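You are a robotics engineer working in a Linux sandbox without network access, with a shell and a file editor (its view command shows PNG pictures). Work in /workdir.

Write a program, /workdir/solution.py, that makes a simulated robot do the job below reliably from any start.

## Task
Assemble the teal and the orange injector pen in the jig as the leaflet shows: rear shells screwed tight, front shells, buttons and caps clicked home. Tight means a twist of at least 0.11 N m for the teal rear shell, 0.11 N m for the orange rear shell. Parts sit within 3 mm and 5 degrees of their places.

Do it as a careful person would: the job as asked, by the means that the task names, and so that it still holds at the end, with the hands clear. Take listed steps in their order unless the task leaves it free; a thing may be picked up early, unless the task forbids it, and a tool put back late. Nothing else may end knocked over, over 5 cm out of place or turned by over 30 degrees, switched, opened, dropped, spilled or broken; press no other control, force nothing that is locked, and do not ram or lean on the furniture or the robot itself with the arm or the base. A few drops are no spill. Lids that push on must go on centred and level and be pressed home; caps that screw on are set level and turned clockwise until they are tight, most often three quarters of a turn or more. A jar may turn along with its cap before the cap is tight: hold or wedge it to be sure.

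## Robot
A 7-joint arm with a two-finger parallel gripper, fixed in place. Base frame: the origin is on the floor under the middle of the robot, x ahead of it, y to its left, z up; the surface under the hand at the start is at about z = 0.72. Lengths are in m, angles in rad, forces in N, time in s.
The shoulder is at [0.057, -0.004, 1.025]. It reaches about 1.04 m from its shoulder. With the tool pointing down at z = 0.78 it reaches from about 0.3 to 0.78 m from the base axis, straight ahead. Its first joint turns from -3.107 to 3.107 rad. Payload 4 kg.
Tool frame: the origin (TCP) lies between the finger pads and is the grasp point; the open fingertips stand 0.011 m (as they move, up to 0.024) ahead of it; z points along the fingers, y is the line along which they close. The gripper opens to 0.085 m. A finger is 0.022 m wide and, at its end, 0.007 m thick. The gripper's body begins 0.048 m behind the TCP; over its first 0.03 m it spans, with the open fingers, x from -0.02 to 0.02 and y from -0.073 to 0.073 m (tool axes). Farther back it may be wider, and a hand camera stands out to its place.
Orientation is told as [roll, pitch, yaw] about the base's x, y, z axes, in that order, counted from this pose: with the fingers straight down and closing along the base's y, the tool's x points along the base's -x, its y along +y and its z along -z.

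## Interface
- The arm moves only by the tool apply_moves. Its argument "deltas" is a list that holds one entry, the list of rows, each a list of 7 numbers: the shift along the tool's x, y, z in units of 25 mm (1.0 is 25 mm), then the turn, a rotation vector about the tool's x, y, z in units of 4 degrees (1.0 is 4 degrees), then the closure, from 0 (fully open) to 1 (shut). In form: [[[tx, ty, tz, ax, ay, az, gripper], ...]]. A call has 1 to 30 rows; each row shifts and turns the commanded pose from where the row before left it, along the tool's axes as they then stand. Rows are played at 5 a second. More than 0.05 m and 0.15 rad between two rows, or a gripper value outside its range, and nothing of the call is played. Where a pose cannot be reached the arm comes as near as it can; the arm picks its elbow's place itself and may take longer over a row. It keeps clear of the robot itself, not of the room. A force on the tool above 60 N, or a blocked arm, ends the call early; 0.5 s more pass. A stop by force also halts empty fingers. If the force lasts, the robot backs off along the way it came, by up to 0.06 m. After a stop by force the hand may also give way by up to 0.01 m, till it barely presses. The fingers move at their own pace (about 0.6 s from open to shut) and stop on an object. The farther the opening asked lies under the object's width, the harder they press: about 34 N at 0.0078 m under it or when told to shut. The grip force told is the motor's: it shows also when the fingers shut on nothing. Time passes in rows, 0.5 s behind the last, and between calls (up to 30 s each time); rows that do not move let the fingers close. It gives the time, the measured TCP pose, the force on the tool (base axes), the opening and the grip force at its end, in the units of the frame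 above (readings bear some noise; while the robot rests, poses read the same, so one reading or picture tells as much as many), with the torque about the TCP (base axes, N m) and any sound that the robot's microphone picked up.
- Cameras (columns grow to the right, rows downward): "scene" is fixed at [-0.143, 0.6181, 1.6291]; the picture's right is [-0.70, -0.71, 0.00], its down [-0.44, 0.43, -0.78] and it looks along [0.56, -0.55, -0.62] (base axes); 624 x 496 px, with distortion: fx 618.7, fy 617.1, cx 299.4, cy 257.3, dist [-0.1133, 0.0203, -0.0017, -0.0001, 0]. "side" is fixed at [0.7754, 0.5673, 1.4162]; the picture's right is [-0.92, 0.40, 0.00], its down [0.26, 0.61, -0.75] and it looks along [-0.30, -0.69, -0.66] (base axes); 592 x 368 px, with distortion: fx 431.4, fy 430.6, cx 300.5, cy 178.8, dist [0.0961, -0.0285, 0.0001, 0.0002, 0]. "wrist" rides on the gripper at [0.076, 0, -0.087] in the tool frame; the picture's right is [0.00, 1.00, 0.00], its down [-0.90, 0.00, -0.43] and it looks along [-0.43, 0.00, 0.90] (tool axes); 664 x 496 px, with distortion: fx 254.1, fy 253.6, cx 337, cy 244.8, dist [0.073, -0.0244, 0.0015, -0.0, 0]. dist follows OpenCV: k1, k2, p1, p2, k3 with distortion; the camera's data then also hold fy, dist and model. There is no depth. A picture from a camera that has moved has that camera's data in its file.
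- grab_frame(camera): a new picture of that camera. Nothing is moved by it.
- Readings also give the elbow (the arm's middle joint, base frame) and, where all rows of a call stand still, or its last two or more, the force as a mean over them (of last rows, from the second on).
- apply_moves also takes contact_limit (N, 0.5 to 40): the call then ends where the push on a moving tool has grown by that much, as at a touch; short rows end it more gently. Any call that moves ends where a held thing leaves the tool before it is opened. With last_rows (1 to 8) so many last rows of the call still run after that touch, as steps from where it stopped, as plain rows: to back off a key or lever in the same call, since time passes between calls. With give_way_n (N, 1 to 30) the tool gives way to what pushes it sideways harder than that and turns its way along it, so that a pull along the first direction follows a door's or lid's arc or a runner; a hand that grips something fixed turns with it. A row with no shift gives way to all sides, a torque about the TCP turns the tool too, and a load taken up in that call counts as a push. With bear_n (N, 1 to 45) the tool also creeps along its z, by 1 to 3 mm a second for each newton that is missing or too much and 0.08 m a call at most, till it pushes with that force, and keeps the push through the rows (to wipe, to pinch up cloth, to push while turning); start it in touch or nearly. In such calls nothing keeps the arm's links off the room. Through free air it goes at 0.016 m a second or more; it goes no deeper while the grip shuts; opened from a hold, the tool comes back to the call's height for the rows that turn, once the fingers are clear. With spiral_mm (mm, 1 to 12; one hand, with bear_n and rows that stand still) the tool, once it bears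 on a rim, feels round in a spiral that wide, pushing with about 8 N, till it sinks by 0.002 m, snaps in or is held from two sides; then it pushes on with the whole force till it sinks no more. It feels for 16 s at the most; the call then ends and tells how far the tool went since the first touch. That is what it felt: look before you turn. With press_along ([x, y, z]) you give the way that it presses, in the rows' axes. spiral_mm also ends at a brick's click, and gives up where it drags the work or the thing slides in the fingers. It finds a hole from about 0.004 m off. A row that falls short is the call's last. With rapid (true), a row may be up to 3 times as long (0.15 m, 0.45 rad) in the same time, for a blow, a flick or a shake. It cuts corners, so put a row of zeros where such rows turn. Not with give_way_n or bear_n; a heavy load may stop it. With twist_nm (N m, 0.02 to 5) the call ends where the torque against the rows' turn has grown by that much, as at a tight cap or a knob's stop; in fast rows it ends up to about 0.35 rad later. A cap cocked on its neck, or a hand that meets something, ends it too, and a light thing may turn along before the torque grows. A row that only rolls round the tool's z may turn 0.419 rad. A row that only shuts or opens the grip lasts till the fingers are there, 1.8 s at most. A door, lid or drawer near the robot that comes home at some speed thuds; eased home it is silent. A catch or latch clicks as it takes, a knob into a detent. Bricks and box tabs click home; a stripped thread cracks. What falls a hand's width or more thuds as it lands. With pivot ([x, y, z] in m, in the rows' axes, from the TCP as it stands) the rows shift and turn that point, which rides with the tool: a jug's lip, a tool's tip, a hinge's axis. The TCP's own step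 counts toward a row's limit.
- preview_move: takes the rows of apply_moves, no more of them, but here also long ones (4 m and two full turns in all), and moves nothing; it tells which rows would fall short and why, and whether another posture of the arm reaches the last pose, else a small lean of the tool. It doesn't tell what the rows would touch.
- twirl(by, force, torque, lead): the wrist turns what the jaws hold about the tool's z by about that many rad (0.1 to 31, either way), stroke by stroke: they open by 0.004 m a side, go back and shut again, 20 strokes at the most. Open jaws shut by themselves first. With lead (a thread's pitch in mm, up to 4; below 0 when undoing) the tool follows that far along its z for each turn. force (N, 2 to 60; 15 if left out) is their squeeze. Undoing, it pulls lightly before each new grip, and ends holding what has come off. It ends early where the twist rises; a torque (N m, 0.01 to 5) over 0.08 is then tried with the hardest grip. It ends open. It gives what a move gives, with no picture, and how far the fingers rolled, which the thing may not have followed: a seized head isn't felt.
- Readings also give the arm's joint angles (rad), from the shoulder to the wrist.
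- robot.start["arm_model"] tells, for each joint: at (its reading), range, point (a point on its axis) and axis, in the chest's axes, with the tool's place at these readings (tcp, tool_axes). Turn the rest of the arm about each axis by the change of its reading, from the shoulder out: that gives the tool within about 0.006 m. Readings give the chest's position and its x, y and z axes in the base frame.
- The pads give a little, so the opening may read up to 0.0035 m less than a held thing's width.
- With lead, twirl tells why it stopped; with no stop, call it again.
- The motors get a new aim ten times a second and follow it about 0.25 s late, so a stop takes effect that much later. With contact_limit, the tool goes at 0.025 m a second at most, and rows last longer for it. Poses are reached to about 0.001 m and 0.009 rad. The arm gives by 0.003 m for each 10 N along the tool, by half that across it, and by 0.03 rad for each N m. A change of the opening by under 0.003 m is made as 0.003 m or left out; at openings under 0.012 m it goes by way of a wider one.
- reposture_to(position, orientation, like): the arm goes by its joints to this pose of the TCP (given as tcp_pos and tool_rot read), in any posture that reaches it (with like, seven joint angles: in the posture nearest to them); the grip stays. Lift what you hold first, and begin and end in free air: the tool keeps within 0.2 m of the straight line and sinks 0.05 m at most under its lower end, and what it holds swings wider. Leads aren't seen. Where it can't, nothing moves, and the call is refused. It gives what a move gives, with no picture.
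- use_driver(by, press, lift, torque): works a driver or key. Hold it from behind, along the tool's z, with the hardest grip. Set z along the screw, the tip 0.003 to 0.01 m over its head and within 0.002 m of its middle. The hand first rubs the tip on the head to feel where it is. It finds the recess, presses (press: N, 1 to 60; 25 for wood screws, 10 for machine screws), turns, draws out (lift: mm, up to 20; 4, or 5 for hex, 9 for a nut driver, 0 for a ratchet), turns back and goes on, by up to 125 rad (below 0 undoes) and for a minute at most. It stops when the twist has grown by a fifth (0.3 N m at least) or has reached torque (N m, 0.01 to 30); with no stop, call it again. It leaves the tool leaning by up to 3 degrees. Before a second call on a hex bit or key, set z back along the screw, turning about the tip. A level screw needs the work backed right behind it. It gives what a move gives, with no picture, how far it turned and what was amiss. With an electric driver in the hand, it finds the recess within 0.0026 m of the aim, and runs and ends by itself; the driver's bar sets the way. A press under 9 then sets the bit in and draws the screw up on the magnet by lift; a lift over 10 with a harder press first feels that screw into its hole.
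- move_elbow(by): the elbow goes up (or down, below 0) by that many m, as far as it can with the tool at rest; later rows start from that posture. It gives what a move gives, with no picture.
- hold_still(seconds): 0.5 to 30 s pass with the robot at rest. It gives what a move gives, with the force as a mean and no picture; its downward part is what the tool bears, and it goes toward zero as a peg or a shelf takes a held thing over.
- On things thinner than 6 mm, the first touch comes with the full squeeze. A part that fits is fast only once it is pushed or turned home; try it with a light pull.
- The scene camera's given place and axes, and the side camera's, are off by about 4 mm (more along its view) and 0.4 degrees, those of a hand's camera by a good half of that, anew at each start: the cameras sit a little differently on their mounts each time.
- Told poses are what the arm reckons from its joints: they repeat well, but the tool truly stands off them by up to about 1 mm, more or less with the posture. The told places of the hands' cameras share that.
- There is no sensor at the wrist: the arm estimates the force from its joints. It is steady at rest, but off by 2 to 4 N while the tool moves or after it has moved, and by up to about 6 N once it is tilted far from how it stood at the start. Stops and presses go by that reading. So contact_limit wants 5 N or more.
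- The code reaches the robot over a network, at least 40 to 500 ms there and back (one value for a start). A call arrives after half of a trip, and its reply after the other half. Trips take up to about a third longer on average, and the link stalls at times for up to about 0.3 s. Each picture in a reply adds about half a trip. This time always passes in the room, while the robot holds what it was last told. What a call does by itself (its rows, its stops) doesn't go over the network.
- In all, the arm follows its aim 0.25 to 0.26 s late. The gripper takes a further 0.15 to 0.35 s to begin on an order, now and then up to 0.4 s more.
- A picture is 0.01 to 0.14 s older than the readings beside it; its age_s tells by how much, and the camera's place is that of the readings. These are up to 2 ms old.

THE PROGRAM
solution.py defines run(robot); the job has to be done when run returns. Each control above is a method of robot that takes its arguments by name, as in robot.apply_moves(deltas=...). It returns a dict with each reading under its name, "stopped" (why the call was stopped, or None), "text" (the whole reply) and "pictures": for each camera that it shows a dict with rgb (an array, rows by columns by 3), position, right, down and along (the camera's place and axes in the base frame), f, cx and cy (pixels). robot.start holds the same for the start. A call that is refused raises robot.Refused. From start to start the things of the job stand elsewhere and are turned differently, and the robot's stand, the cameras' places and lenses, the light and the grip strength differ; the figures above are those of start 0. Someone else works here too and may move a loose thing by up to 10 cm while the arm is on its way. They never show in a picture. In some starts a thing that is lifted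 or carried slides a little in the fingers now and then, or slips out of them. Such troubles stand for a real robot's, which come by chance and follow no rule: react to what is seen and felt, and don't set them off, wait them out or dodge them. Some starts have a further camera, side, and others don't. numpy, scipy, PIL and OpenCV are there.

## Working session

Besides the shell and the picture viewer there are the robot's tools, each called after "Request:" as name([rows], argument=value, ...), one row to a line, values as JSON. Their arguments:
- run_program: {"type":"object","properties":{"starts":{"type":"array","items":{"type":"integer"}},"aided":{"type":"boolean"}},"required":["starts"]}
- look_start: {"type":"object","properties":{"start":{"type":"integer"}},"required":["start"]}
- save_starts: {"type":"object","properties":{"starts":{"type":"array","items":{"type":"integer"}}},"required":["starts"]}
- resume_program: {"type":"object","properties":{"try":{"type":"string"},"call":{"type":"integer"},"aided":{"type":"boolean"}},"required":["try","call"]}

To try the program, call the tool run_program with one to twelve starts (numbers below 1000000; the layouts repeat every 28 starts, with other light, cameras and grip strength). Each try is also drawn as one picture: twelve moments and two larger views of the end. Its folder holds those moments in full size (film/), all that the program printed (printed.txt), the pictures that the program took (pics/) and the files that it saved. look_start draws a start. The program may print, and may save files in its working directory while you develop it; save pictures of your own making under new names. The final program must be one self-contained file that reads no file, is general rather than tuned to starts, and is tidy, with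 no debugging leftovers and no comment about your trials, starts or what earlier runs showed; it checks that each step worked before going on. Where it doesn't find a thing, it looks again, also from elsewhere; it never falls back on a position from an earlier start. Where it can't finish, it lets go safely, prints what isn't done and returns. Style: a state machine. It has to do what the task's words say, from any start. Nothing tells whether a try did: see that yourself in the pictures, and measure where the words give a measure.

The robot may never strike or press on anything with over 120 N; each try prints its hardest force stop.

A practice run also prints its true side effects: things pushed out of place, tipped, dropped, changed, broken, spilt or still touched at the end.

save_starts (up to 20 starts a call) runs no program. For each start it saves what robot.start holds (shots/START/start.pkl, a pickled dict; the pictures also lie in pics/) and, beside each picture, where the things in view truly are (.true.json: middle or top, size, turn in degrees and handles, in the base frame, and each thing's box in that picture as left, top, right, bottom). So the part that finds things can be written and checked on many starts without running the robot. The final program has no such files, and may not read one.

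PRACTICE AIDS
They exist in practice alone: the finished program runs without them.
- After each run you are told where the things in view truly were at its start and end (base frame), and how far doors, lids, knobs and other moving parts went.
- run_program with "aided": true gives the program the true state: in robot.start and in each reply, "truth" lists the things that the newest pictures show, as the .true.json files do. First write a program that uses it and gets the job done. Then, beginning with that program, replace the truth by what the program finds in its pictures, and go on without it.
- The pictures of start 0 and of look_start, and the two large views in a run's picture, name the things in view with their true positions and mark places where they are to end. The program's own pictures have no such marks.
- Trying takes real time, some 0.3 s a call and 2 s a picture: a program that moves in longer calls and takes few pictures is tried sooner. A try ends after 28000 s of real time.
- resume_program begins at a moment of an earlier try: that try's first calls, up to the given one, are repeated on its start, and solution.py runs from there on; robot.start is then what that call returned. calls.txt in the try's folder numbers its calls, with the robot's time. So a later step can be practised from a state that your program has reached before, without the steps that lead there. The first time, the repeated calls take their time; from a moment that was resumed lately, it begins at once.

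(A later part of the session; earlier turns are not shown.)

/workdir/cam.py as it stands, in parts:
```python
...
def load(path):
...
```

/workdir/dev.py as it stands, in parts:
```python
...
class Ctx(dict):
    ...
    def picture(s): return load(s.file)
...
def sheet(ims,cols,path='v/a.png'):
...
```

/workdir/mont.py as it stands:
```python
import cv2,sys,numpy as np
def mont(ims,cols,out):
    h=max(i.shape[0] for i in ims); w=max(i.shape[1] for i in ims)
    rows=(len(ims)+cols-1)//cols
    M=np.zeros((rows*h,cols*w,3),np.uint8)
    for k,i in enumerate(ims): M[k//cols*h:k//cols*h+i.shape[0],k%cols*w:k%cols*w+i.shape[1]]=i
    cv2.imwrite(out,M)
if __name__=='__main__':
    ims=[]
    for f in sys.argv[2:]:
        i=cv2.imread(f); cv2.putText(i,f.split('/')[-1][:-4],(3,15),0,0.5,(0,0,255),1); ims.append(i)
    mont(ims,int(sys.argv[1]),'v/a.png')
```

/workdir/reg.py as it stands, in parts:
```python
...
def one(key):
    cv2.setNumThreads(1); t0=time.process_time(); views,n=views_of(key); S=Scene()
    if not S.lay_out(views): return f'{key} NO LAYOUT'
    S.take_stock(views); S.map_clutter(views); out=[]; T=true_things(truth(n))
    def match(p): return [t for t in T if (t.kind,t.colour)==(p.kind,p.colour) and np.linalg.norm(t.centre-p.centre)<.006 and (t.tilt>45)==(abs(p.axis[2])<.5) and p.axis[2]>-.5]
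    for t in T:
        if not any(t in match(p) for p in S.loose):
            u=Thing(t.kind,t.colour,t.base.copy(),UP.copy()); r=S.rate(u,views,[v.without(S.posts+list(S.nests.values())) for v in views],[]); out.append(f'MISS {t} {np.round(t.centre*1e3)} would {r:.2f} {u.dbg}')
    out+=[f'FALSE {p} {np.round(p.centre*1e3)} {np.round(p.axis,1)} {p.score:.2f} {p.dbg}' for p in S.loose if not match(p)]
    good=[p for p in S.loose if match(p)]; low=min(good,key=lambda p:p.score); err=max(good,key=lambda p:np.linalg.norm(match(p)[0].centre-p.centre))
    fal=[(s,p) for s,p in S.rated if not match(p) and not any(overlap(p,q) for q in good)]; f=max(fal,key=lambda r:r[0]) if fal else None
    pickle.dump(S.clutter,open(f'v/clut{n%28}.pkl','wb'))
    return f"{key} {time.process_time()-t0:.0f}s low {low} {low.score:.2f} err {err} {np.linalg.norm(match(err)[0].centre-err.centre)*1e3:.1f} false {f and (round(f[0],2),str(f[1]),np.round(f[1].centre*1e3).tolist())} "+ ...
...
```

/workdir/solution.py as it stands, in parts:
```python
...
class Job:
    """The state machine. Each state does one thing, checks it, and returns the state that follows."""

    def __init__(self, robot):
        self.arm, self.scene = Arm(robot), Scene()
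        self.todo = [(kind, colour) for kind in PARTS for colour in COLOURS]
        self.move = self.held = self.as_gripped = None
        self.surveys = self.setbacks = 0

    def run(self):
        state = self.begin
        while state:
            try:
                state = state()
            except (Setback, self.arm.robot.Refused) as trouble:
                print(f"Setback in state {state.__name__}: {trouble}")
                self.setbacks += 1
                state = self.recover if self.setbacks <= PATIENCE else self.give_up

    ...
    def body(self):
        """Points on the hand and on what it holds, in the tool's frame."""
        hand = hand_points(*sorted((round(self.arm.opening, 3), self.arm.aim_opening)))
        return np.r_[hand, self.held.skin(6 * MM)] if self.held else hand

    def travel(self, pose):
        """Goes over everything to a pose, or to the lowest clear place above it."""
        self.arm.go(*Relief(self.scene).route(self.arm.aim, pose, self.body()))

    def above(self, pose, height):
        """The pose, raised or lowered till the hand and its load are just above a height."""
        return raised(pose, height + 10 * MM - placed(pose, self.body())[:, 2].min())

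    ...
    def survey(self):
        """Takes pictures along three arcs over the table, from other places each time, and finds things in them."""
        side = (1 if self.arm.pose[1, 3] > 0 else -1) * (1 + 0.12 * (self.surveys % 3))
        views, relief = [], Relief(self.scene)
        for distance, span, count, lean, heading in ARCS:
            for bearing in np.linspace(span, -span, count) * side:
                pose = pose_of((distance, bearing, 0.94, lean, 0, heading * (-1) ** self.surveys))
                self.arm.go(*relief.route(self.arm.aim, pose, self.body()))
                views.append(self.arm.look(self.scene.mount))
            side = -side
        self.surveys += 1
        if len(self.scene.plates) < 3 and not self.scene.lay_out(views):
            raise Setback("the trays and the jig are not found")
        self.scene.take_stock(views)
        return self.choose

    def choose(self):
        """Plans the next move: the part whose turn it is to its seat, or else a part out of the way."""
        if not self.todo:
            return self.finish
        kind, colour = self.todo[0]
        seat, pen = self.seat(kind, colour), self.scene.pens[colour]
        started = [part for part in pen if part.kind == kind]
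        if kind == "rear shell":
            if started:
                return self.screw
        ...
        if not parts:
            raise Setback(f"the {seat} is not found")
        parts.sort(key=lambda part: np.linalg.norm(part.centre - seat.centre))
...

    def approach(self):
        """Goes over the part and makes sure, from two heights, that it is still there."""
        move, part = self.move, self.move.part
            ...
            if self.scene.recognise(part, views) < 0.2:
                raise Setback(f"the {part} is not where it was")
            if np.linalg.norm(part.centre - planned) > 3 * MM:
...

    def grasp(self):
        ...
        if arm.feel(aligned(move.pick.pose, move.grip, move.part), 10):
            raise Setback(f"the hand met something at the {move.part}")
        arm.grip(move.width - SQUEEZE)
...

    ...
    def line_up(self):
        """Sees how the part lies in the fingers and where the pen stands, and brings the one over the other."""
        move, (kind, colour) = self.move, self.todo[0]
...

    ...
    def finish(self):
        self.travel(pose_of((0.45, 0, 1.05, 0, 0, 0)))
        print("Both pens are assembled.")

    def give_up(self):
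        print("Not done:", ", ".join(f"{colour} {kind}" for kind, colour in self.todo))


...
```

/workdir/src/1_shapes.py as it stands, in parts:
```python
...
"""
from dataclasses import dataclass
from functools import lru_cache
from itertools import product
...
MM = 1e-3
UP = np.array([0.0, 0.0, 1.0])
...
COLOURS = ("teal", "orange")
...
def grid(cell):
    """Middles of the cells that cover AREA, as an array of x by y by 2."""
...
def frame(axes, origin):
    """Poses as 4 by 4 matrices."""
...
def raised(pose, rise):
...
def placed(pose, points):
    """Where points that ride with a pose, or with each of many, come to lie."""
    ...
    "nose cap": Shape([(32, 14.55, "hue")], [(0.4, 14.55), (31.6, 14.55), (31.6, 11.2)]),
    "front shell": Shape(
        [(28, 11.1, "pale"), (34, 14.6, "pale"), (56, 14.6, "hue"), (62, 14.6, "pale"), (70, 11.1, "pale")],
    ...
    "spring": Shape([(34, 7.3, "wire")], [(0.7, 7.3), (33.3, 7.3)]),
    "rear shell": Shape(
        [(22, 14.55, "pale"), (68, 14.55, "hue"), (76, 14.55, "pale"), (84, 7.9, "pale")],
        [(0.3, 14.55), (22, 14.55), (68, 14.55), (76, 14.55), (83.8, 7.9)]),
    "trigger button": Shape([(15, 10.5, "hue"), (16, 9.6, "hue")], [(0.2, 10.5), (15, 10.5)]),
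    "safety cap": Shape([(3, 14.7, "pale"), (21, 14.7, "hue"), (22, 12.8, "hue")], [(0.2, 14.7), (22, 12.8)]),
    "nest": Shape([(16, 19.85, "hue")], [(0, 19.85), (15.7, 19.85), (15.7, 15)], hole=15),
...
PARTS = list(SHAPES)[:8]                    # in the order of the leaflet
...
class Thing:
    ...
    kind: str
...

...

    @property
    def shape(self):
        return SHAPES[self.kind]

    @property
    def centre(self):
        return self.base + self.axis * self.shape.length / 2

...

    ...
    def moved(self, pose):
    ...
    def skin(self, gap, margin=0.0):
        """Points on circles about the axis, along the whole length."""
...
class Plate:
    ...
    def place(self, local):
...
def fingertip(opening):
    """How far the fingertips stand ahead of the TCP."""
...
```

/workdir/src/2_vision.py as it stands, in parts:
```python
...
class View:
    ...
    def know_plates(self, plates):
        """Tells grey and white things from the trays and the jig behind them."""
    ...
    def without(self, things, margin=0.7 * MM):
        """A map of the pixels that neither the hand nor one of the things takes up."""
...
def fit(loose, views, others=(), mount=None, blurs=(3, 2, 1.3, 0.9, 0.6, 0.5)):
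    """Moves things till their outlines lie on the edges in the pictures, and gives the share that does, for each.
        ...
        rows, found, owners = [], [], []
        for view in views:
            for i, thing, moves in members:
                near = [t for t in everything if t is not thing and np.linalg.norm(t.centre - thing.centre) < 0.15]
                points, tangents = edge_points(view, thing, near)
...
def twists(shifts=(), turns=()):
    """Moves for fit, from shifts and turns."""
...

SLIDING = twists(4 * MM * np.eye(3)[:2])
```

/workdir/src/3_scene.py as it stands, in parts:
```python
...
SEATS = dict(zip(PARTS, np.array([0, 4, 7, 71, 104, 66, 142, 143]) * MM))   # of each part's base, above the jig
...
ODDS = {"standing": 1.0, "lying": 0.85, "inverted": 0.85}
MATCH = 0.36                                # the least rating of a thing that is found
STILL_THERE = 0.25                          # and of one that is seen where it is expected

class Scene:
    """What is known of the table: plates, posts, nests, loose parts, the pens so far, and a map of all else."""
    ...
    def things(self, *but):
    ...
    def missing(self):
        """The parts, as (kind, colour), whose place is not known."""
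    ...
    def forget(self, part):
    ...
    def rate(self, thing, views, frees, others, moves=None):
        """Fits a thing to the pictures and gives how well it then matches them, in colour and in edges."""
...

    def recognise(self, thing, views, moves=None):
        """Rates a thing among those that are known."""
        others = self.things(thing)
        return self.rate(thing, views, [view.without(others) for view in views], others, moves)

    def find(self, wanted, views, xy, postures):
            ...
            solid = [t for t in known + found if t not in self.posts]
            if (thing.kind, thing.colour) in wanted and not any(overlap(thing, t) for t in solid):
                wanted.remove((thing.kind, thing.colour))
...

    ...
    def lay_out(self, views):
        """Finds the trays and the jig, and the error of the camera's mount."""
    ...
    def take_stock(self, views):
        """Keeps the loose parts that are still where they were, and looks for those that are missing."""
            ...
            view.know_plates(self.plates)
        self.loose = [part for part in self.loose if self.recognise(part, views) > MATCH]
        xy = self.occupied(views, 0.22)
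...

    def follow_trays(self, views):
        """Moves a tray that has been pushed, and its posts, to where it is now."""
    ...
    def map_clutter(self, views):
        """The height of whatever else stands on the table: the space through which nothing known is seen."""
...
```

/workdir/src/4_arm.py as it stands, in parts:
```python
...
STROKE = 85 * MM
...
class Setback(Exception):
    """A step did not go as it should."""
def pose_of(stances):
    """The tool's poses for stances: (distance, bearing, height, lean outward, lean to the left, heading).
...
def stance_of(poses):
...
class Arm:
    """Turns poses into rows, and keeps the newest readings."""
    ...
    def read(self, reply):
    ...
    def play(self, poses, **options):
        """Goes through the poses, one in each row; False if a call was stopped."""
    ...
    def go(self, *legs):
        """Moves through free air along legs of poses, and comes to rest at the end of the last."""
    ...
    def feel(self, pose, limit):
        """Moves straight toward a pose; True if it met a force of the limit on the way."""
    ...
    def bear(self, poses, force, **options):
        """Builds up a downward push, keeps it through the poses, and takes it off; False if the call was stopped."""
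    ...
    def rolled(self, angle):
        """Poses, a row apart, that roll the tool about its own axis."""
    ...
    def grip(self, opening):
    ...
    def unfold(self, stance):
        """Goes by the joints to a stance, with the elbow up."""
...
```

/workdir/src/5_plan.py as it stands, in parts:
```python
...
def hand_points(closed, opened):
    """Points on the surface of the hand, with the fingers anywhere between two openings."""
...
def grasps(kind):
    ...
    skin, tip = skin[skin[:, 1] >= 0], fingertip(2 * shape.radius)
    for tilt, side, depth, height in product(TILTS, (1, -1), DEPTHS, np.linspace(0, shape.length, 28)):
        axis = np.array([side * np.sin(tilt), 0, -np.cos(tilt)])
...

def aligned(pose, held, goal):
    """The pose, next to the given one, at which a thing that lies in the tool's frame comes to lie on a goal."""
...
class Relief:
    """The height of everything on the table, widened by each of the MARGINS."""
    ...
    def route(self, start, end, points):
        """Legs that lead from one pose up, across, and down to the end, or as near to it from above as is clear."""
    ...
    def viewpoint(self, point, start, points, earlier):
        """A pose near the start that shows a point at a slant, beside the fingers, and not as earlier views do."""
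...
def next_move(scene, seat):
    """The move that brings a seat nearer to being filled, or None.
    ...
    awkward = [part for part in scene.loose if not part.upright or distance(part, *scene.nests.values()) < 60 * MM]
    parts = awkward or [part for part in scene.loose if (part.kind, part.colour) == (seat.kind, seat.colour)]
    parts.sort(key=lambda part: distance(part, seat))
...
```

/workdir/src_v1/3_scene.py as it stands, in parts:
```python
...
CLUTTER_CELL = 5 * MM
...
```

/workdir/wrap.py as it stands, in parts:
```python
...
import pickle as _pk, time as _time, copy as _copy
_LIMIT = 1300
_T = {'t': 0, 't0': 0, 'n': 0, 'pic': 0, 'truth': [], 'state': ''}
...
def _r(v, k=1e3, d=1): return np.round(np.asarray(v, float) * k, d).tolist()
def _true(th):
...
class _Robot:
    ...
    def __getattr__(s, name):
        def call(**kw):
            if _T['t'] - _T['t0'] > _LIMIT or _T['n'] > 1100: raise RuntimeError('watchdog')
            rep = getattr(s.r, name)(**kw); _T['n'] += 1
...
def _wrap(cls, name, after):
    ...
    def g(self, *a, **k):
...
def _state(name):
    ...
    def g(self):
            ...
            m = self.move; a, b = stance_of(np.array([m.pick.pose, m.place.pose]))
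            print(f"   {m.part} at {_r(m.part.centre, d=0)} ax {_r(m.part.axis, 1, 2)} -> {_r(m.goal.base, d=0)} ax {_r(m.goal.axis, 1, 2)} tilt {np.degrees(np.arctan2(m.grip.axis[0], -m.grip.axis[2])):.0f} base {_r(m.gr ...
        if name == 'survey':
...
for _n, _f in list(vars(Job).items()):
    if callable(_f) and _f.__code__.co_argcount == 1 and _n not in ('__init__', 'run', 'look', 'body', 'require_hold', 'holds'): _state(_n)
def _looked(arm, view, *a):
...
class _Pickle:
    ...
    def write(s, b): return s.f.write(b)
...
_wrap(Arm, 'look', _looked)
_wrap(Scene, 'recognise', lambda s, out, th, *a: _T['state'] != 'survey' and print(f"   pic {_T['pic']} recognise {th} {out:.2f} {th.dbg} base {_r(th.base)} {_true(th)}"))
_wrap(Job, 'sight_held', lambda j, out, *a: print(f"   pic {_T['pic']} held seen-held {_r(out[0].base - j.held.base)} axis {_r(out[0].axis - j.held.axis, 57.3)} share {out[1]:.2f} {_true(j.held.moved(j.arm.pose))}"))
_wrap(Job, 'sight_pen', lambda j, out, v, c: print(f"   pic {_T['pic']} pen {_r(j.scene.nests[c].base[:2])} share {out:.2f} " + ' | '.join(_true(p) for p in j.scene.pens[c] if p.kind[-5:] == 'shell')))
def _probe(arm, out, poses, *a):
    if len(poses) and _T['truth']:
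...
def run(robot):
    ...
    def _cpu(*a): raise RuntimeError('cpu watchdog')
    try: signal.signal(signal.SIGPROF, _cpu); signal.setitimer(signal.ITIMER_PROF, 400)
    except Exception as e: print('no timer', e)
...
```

```bash
cd /workdir && sed -i 's/np.linspace(0, shape.length, 28))/np.linspace(-6 * MM, shape.length + 6 * MM, 32))/' src/5_plan.py && cat > src/6_job.py <<'EOF'


# ---------------------------------------------------------------- the job

CLICKING = ("front shell", "trigger button", "safety cap")
THREAD = 6 * MM                             # how far a rear shell sinks as it is screwed on
TOLERANCE = 3 * MM
SQUEEZE = 9 * MM                            # how far under a part's width the fingers are told to close
SINKING = twists(np.diag([1, 1, 4]) * MM)   # the moves that are open to a part in a pen
ARCS = ((0.50, 0.85, 7, 0.0, -1.57), (0.70, 0.65, 6, 0.35, 0.0), (0.64, 0.65, 6, 0.0, 1.57))
PATIENCE = 30                               # the effort spent on one step at most: a move counts 1, a setback 3


class Job:
    """The state machine. Each state does one thing, checks it, and returns the state that follows."""

    def __init__(self, robot):
        self.arm, self.scene = Arm(robot), Scene()
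        self.todo = [(kind, colour) for kind in PARTS for colour in COLOURS]
        self.move = self.held = None
        self.mounting = self.unsure = False
        self.surveys = self.effort = 0

    def run(self):
        state = self.begin
        while state:
            try:
                state = state()
            except (Setback, self.arm.robot.Refused) as trouble:
                print(f"Setback in state {state.__name__}: {trouble}")
                self.effort += 3
                state = self.recover if self.effort < PATIENCE else self.give_up

    # What the states share.

    @property
    def nest(self):
        return self.scene.nests[self.todo[0][1]]

    @property
    def pen(self):
        return self.scene.pens[self.todo[0][1]]

    @property
    def begun(self):
        """Whether the part whose turn it is sits on its pen already."""
        return bool(self.pen) and self.pen[-1].kind == self.todo[0][0]

    @property
    def holding(self):
        return self.held is not None and abs(self.arm.opening - self.move.width) < 3 * MM

    def seat(self):
        """The part whose turn it is, as it is to be let go."""
        seat = self.scene.seat(*self.todo[0])
        seat.base += (seat.kind == "rear shell") * THREAD * UP
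        return seat

    def home(self):
        return 0.5, stance_of(self.arm.pose[None])[0, 1], 1.03, 0, 0, ARCS[0][4]

    def body(self):
        """Points on the hand and on what it holds, in the tool's frame."""
        hand = hand_points(*sorted((round(self.arm.opening, 3), self.arm.aim_opening)))
        return np.r_[hand, self.held.skin(6 * MM)] if self.held else hand

    def above(self, pose, height):
        """The pose, raised or lowered till the hand and its load are just above a height."""
        return raised(pose, height + 10 * MM - placed(pose, self.body())[:, 2].min())

    def travel(self, pose):
        """Goes over everything to a pose, or to the lowest clear place above it."""
        self.arm.go(*Relief(self.scene).route(self.arm.aim, pose, self.body()))

    def look(self):
        view = self.arm.look(self.scene.mount)
        view.know_plates(self.scene.plates)
        return view

    def look_at(self, thing, earlier=(), extra=()):
        """A close picture of a thing's upper end, from another side than the earlier ones."""
        relief, point = Relief(self.scene), np.r_[thing.centre[:2], thing.top - 10 * MM]
        self.arm.go(*relief.route(self.arm.aim, relief.viewpoint(point, self.arm.aim, self.body(), earlier), self.body()))
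        return self.look()

    def sight_held(self, view):
        """Finds out from a picture whether the held part has slid down in the fingers, or moved otherwise."""
        pose = self.arm.pose
        x, y, z = pose[:3, :3].T
        sinking = twists([4 * MM * UP, 0.8 * MM * x, 0.8 * MM * y], [0.015 * y])
        swinging = twists([4 * MM * x, 0.8 * MM * y, 4 * MM * z], [0.1 * y])
        guesses = []
        for sunk, moves, doubt in ((0.0, sinking, 0.0), (7 * MM, sinking, 0.1), (0.0, swinging, 0.15)):
            part = self.held.moved(raised(pose, -sunk))
            share = fit([([part], moves)], [view], self.scene.things())[0]
            if moves is sinking:
                part = self.held.moved(raised(pose, part.base[2] - self.held.moved(pose).base[2]))
            guesses.append((share - doubt, part.moved(np.linalg.inv(pose))))
        seen = max(guesses, key=lambda guess: guess[0])[1]
        seen.base[1] = seen.axis[1] = 0
        self.guesses = guesses
        if np.linalg.norm(seen.base - self.held.base) > 2 * MM:
            self.held = seen

    def sight_pen(self, view):
        """Corrects the place of the pen by a picture."""
        sharp = [thing for thing in [self.nest, *self.pen] if thing.colour]
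        before = self.nest.base
        fit([(sharp, SLIDING)], [view], self.scene.things(*sharp) + ([self.held.moved(self.arm.pose)] if self.held else []))
        middle = (before + self.nest.base)[:2] / 2
        for thing in [self.nest, *self.pen]:
            thing.base = np.r_[middle, thing.base[2]]

    def over_pen(self, opening, rise, heading):
        """Brings the fingers over the pen; gives the pose at which their tips are that far above its nest's floor."""
        def pose():
            x, y, z = self.nest.base
            return pose_of((np.hypot(x, y), np.arctan2(y, x), z + rise + fingertip(opening), 0, 0, heading))

        self.travel(raised(pose(), 0.02))
        self.arm.grip(opening)
        self.sight_pen(self.look())
        self.arm.go(raised(pose(), 0.012))
        return pose()

    def touch(self, pose):
        """Lowers the fingertips onto the pen; gives how far above a pose they meet it."""
        if not self.arm.feel(raised(pose, -8 * MM), 6):
            raise Setback(f"the {self.pen[-1]} is not felt")
        return self.arm.pose[2, 3] - pose[2, 3]

    def let_go(self):
        self.held = None
        if self.arm.opening > self.arm.aim_opening + 2 * MM:
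            self.arm.grip(self.arm.opening + 8 * MM)

    def step_done(self):
        self.todo.pop(0)
        self.effort = 0
        return self.choose

    # The states.

    def begin(self):
        with suppress(self.arm.robot.Refused):
            self.arm.unfold(self.home())
        self.arm.grip(STROKE)
        return self.survey

    def survey(self):
        """Takes pictures along three arcs over the table, from other places each time, and finds things in them."""
        scene, side = self.scene, (1 if self.arm.pose[1, 3] > 0 else -1) * (1 + 0.12 * (self.surveys % 3))
        views, relief = [], Relief(scene)
        self.surveys += 1
        for distance, span, count, lean, heading in ARCS:
            for bearing in np.linspace(span, -span, count) * side:
                pose = pose_of((distance, bearing, 0.94, lean, 0, -heading * (-1) ** self.surveys))
                self.arm.go(*relief.route(self.arm.aim, pose, self.body()))
                views.append(self.arm.look(scene.mount))
            side = -side
        if len(scene.plates) < 3 and not scene.lay_out(views):
            raise Setback("the trays and the jig are not found")
        scene.follow_trays(views)
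        for colour in COLOURS:
            top = [scene.nests[colour], *scene.pens[colour]][-1]
            views.append(self.look_at(top))
            views.append(self.look_at(top, views[-1:]))
        for view in views:
            view.know_plates(scene.plates)
        if self.begun:
            self.pen.pop()
        if self.surveys > 1 and scene.is_seated(self.seat(), views):
            self.pen.append(self.seat())
        scene.take_stock(views)
        scene.map_clutter(views)
        doubtful = [part for part in scene.loose if not part.upright or scene.recognise(part, views) < SURE]
        for part in doubtful:
            views.append(self.look_at(part))
            views.append(self.look_at(part, views[-1:]))
        if doubtful:
            scene.take_stock(views)
            scene.map_clutter(views)
        self.unsure = False
        return self.choose

    def choose(self):
        """Plans what comes next: the part whose turn it is to its seat, or else a part out of the way."""
        if not self.todo:
            return self.finish
        self.effort += 1
        if self.effort > PATIENCE:
            return self.give_up
        if self.unsure:
            return self.recover
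        seat = self.seat()
        if self.begun:
            return self.screw if seat.kind == "rear shell" else self.press
        if not any(part.name == seat.name for part in self.scene.loose):
            raise Setback(f"the {seat} is not found")
        self.move = next_move(self.scene, seat)
        if not self.move:
            raise Setback(f"no way to bring the {seat} to its seat is open")
        self.mounting = self.move.goal is seat
        return self.approach

    def approach(self):
        """Goes over the part and makes sure, from two heights, that it is still there."""
        move, part = self.move, self.move.part
        planned, views = part.centre, []
        self.arm.grip(move.pick.opening)
        self.travel(move.pick.pose)
        for last in (False, True):
            views.append(self.look())
            if self.scene.recognise(part, views) < STILL_THERE:
                self.scene.forget(part)
                raise Setback(f"the {part} is not where it was")
            if np.linalg.norm(part.centre - planned) > 3 * MM:
                return self.choose
            if not last:
                self.arm.go(self.above(aligned(move.pick.pose, move.grip, part), part.top))
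        return self.grasp

    def grasp(self):
        move, arm = self.move, self.arm
        if arm.feel(aligned(move.pick.pose, move.grip, move.part), 10):
            raise Setback(f"the hand met something at the {move.part}")
        arm.grip(move.width - SQUEEZE)
        self.scene.forget(move.part)
        self.held = move.part.moved(np.linalg.inv(arm.pose))
        self.held.base[1] = self.held.axis[1] = 0
        if not self.holding:
            raise Setback(f"the {move.part} is not gripped")
        return self.carry

    def carry(self):
        self.travel(self.move.place.pose)
        return self.line_up

    def line_up(self):
        """Sees how the part lies in the fingers and where the pen stands, and brings the one over the other."""
        move = self.move
        for _ in range(2):
            if not self.holding:
                raise Setback(f"the {move.part} has left the fingers")
            view, entry = self.look(), move.goal.top if not move.goal.upright else move.goal.base[2] + 16 * MM
            self.sight_held(view)
            if self.mounting:
                self.sight_pen(view)
                move.goal.base[:2], entry = self.nest.base[:2], [self.nest, *self.pen][-1].top
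            self.arm.go(self.above(aligned(move.place.pose, self.held, move.goal), entry))
        return self.insert

    def insert(self):
        """Lowers the part till it is felt to rest; one that is caught on a rim feels round for its way in."""
        move, arm = self.move, self.arm
        pose = raised(aligned(move.place.pose, self.held, move.goal), move.place.drop)
        allowed = 5 * MM if move.part.kind == "trigger button" else 8 * MM
        arm.heard = ""
        arm.feel(raised(pose, 0.0 if move.place.drop else -3 * MM), 8)
        if self.mounting and self.holding and arm.pose[2, 3] - pose[2, 3] > allowed:
            arm.bear([], 8, spiral_mm=3)
            arm.feel(raised(arm.aim, pose[2, 3] - arm.aim[2, 3] - 1 * MM), 8)
        if not self.holding:
            raise Setback(f"the {move.part} has left the fingers")
        if arm.pose[2, 3] - pose[2, 3] > allowed:
            raise Setback(f"the {move.part} is caught above its place")
        return self.release

    def release(self):
        move = self.move
        self.arm.grip(move.place.opening)
        self.held = None
        self.arm.go(self.above(self.arm.aim, move.goal.top + move.place.drop))
        return self.check

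    def check(self):
        """Looks, from a second side if need be, whether the part that was let go is in its place."""
        part, views = self.move.goal, []
        (self.pen if self.mounting else self.scene.loose).append(part)
        for _ in range(2):
            views.append(self.look_at(part, views))
            seen = part.moved(np.eye(4))
            if self.scene.recognise(seen, views, SINKING if self.mounting else None, part) > MATCH:
                break
        else:
            self.scene.forget(part)
            raise Setback(f"the {part} is not seen where it was let go")
        if not self.mounting:
            part.base, part.axis = seen.base, seen.axis
            return self.choose
        loose = part.kind == "rear shell" or (part.kind in CLICKING and "snap" not in self.arm.heard)
        return self.choose if loose or seen.base[2] - part.base[2] > TOLERANCE else self.step_done()

    def press(self):
        """Feels with shut fingers how high the part sits, and presses one that clicks till it is heard to."""
        arm, part = self.arm, self.pen[-1]
        pose = self.over_pen(0.0, SEATS[part.kind] + part.shape.length, stance_of(arm.aim[None])[0, 5])
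        height = self.touch(pose)
        if part.kind in CLICKING and height < 2 * TOLERANCE:
            for force in (14, 26, 34):
                if "snap" not in arm.heard:
                    arm.bear([], force)
            arm.go(raised(pose, 8 * MM))
            height = self.touch(pose)
        arm.go(raised(pose, 0.02))
        if abs(height) > TOLERANCE:
            raise Setback(f"the {part} sits {height / MM:.0f} mm off its seat")
        return self.step_done()

    def screw(self):
        """Turns the rear shell by its stub while the fingertips bear on its shoulder, which holds the pen in its nest.

        It is tight when a whole stroke under the firmest push no longer sinks it: the pen has then slipped in
        its nest, which takes more than the twist that is asked for."""
        arm, shell = self.arm, self.pen[-1]
        opening, heading = 2 * shell.shape.radii[-1] + 7 * MM, 2.6
        pose = self.over_pen(opening, SEATS[shell.kind] + shell.shape.bottoms[-1], heading)
        height = self.touch(pose)
        for _ in range(9):
            if not -TOLERANCE < height < THREAD + TOLERANCE:
                break
            force = 12 if height > 5 * MM else 25 if height > 1.7 * MM else 38
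            arm.grip(0.0)
            arm.bear(arm.rolled(2 * heading), force, twist_nm=0.6)
            arm.grip(opening)
            arm.play([raised(arm.aim, 4 * MM)])
            arm.play(arm.rolled(stance_of(arm.aim[None])[0, 5] - heading))
            arm.go(raised(pose, height + 4 * MM))
            before, height = height, self.touch(pose)
            if force == 38 and abs(before - height) < 0.7 * MM:
                arm.go(raised(pose, 0.025))
                shell.base = self.scene.seat(*self.todo[0]).base
                return self.step_done()
        raise Setback(f"the {shell} does not screw down")

    def recover(self):
        """Puts back a part that is still held; else gets clear, to look everything over."""
        self.unsure, self.arm.aim = True, self.arm.aim
        self.arm.play([self.arm.aim])
        if self.holding:
            self.move = replace(self.move, goal=self.move.part, place=self.move.pick)
            self.mounting = False
            return self.carry
        self.let_go()
        self.travel(pose_of(self.home()))
        return self.begin

    def finish(self):
        with suppress(Setback, self.arm.robot.Refused):
            self.travel(pose_of(self.home()))
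        print("Both pens are assembled.")

    def give_up(self):
        with suppress(Setback, self.arm.robot.Refused):
            if self.holding:
                self.travel(self.move.pick.pose)
                self.arm.feel(self.move.pick.pose, 8)
        with suppress(Setback, self.arm.robot.Refused):
            self.let_go()
            self.travel(pose_of(self.home()))
        print("Not done:", ", ".join(f"{kind} of the {colour} pen" for kind, colour in self.todo))


def run(robot):
    Job(robot).run()
EOF
python3 - <<'EOF'
import re
def sub(path,a,b,n=1):
    s=open(path).read(); assert a in s,(path,a); open(path,'w').write(s.replace(a,b) if n==0 else s.replace(a,b,n))
sub('src/6_job.py',"        self.unsure, self.arm.aim = True, self.arm.aim\n","        self.unsure = True\n")
sub('src/6_job.py',"earlier=(), extra=())","earlier=())")
sub('src/6_job.py',"SINKING = twists(np.diag([1, 1, 4]) * MM)   # the moves that are open to a part in a pen\n","")
sub('src/1_shapes.py',"from dataclasses import dataclass\n","from contextlib import suppress\nfrom dataclasses import dataclass, replace\n")
sub('src/1_shapes.py',"""    @property
    def shape(self):""","""    @property
    def name(self):
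        return self.kind, self.colour

    @property
    def shape(self):""")
sub('src/2_vision.py',"SLIDING = twists(4 * MM * np.eye(3)[:2])","SLIDING = twists(4 * MM * np.eye(3)[:2])    # for a thing that stands on something\nSINKING = twists(np.diag([1, 1, 4]) * MM)   # for a part in a pen")
sub('src/3_scene.py',"""MATCH = 0.36                                # the least rating of a thing that is found
""","""SURE = 0.5                                  # the least rating of a thing that needs no closer look
MATCH = 0.36                                # of one that is found
""")
sub('src/3_scene.py','''    def recognise(self, thing, views, moves=None):
        """Rates a thing among those that are known."""
        others = self.things(thing)
        return self.rate(thing, views, [view.without(others) for view in views], others, moves)
''','''    def recognise(self, thing, views, moves=None, instead_of=None):
        """Rates a thing among those that are known."""
        others = self.things(thing, instead_of)
        return self.rate(thing, views, [view.without(others) for view in views], others, moves)

    def is_seated(self, seat, views):
        """Whether a part that is missing is seen on its pen."""
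        return seat.name in self.missing() and self.recognise(seat.moved(np.eye(4)), views, SINKING) > MATCH
''')
sub('src/3_scene.py',"(part.kind, part.colour)","part.name",0)
sub('src/3_scene.py',"(thing.kind, thing.colour)","thing.name",0)
sub('src/3_scene.py',"""        for view in views:
            view.know_plates(self.plates)
        self.loose = [part""","""        self.loose = [part""")
sub('src/5_plan.py',"(part.kind, part.colour) == (seat.kind, seat.colour)","part.name == seat.name")
sub('reg.py',"    S.take_stock(views)","    [v.know_plates(S.plates) for v in views]; S.take_stock(views)")
# wrapper
s=open('wrap.py').read()
s=s.replace("_n not in ('__init__', 'run', 'look', 'body', 'require_hold', 'holds')","_n not in ('__init__', 'run', 'look', 'body', 'seat', 'home', 'let_go', 'step_done')")
a=s.index("_wrap(Scene, 'recognise'"); b=s.index("def _probe")
s=s[:a]+'''def _recognised(s, out, th, views, *a):
    if _T['state'] == 'survey': return
    more = ''
    if _T['state'] == 'check' and _T['job'].mounting and th.kind != 'safety cap':
        nxt = s.seat(PARTS[PARTS.index(th.kind) + 1], _T['job'].todo[0][1]); nxt.base += (nxt.kind == 'rear shell') * THREAD * UP; o = s.things()
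        more = f"absent {nxt.kind[:6]} {s.rate(nxt, views, [v.without(o) for v in views], o, SINKING):.2f} dz {(th.base[2] - _T['job'].move.goal.base[2]) * 1e3:.1f}"
    print(f"   pic {_T['pic']} recognise {th} {out:.2f} {th.dbg} base {_r(th.base)} {_true(th)} {more}")
_wrap(Scene, 'recognise', _recognised)
_wrap(Job, 'sight_held', lambda j, out, *a: print(f"   pic {_T['pic']} held " + ' '.join(f"{g[0]:.2f}/{np.linalg.norm(g[1].base - j.move.grip.base) * 1e3:.1f}" for g in j.guesses) + f" now {_r(j.held.base - j.move.grip.base)} {_true(j.held.moved(j.arm.pose))}"))
_wrap(Job, 'sight_pen', lambda j, out, v: print(f"   pic {_T['pic']} pen {_r(j.nest.base[:2])} " + ' | '.join(_true(p) for p in j.pen if p.kind[-5:] == 'shell')))
_wrap(Job, 'touch', lambda j, out, *a: print(f"   touch {out * 1e3:.1f}"))
_taper = taper
def taper(*a):
    out = _taper(*a); print(f"   taper {out * 1e3:.2f} axis {_r(a[0].axis, 1, 2)} views {len(a[1])}"); return out
'''+s[b:]
s=s.replace("_LIMIT = 1300","_LIMIT = 1900").replace("_T['n'] > 1100","_T['n'] > 1500").replace("ITIMER_PROF, 400","ITIMER_PROF, 600")
s=s.replace("drop {_r(m.place.drop)} pick","drop {_r(m.place.drop)} pick")
open('wrap.py','w').write(s)
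EOF
grep -n "_plain(o)" -A3 wrap.py | head; ./build.sh && OMP_NUM_THREADS=1 timeout 400 python3 dry3.py 2>&1 | grep -E "button|safety|rror"; cp -r src src_v2
```

```text
55:def _plain(o):
56-    if isinstance(o, (Thing, Plate, Move, Spot)): return (type(o).__name__, {k: _plain(v) for k, v in vars(o).items()})
57-    if isinstance(o, list): return [_plain(v) for v in o]
58-    if isinstance(o, dict): return {k: _plain(v) for k, v in o.items()}
trigger button lying 7s: up c16 t-50 w21 | up c15 t60 w21 | up c19 t-30 w21
trigger button inv 5s: lay c14 t-120 w21 > up c14 t-30 w21
safety cap lying 8s: up c16 t60 w29 | up c10 t50 w29 | lay c2 t-90 w29 > up c10 t-50 w29
safety cap inv 6s: lay c17 t-120 w29 > up c10 t-50 w29
```

```bash
cd /workdir && cat > t39.py <<'EOF'
from dev import *
J=pickle.load(open('jigs.pkl','rb')); xy=grid(CLUTTER_CELL); ims=[]
for f in sorted(glob.glob('v/clut*.pkl')):
    n=int(f[6:-4]); c=pickle.load(open(f,'rb')); d=np.linalg.norm(xy-np.array(J[n]),axis=-1)
    print(n,'nearest tall',d[c>0.82].min(initial=9).round(2),'max',c.max().round(2), 'any',d[c>0.725].min(initial=9).round(2))
    ims.append(cv2.applyColorMap(np.uint8(np.clip((c-0.72)/0.28,0,1)*255)[::-1,::-1],cv2.COLORMAP_JET))
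sheet(ims,4)
EOF
OMP_NUM_THREADS=1 python3 t39.py
```

```text
0 nearest tall 0.18 max 1.01 any 0.05
1 nearest tall 0.18 max 1.01 any 0.04
11 nearest tall 0.21 max 1.01 any 0.08
15 nearest tall 0.17 max 1.01 any 0.04
16 nearest tall 0.17 max 1.01 any 0.04
2 nearest tall 0.13 max 1.01 any 0.04
20 nearest tall 0.14 max 1.01 any 0.04
24 nearest tall 0.15 max 1.01 any 0.04
26 nearest tall 0.15 max 1.01 any 0.04
3 nearest tall 0.16 max 1.01 any 0.04
6 nearest tall 0.18 max 1.01 any 0.04
7 nearest tall 0.12 max 1.01 any 0.04
```

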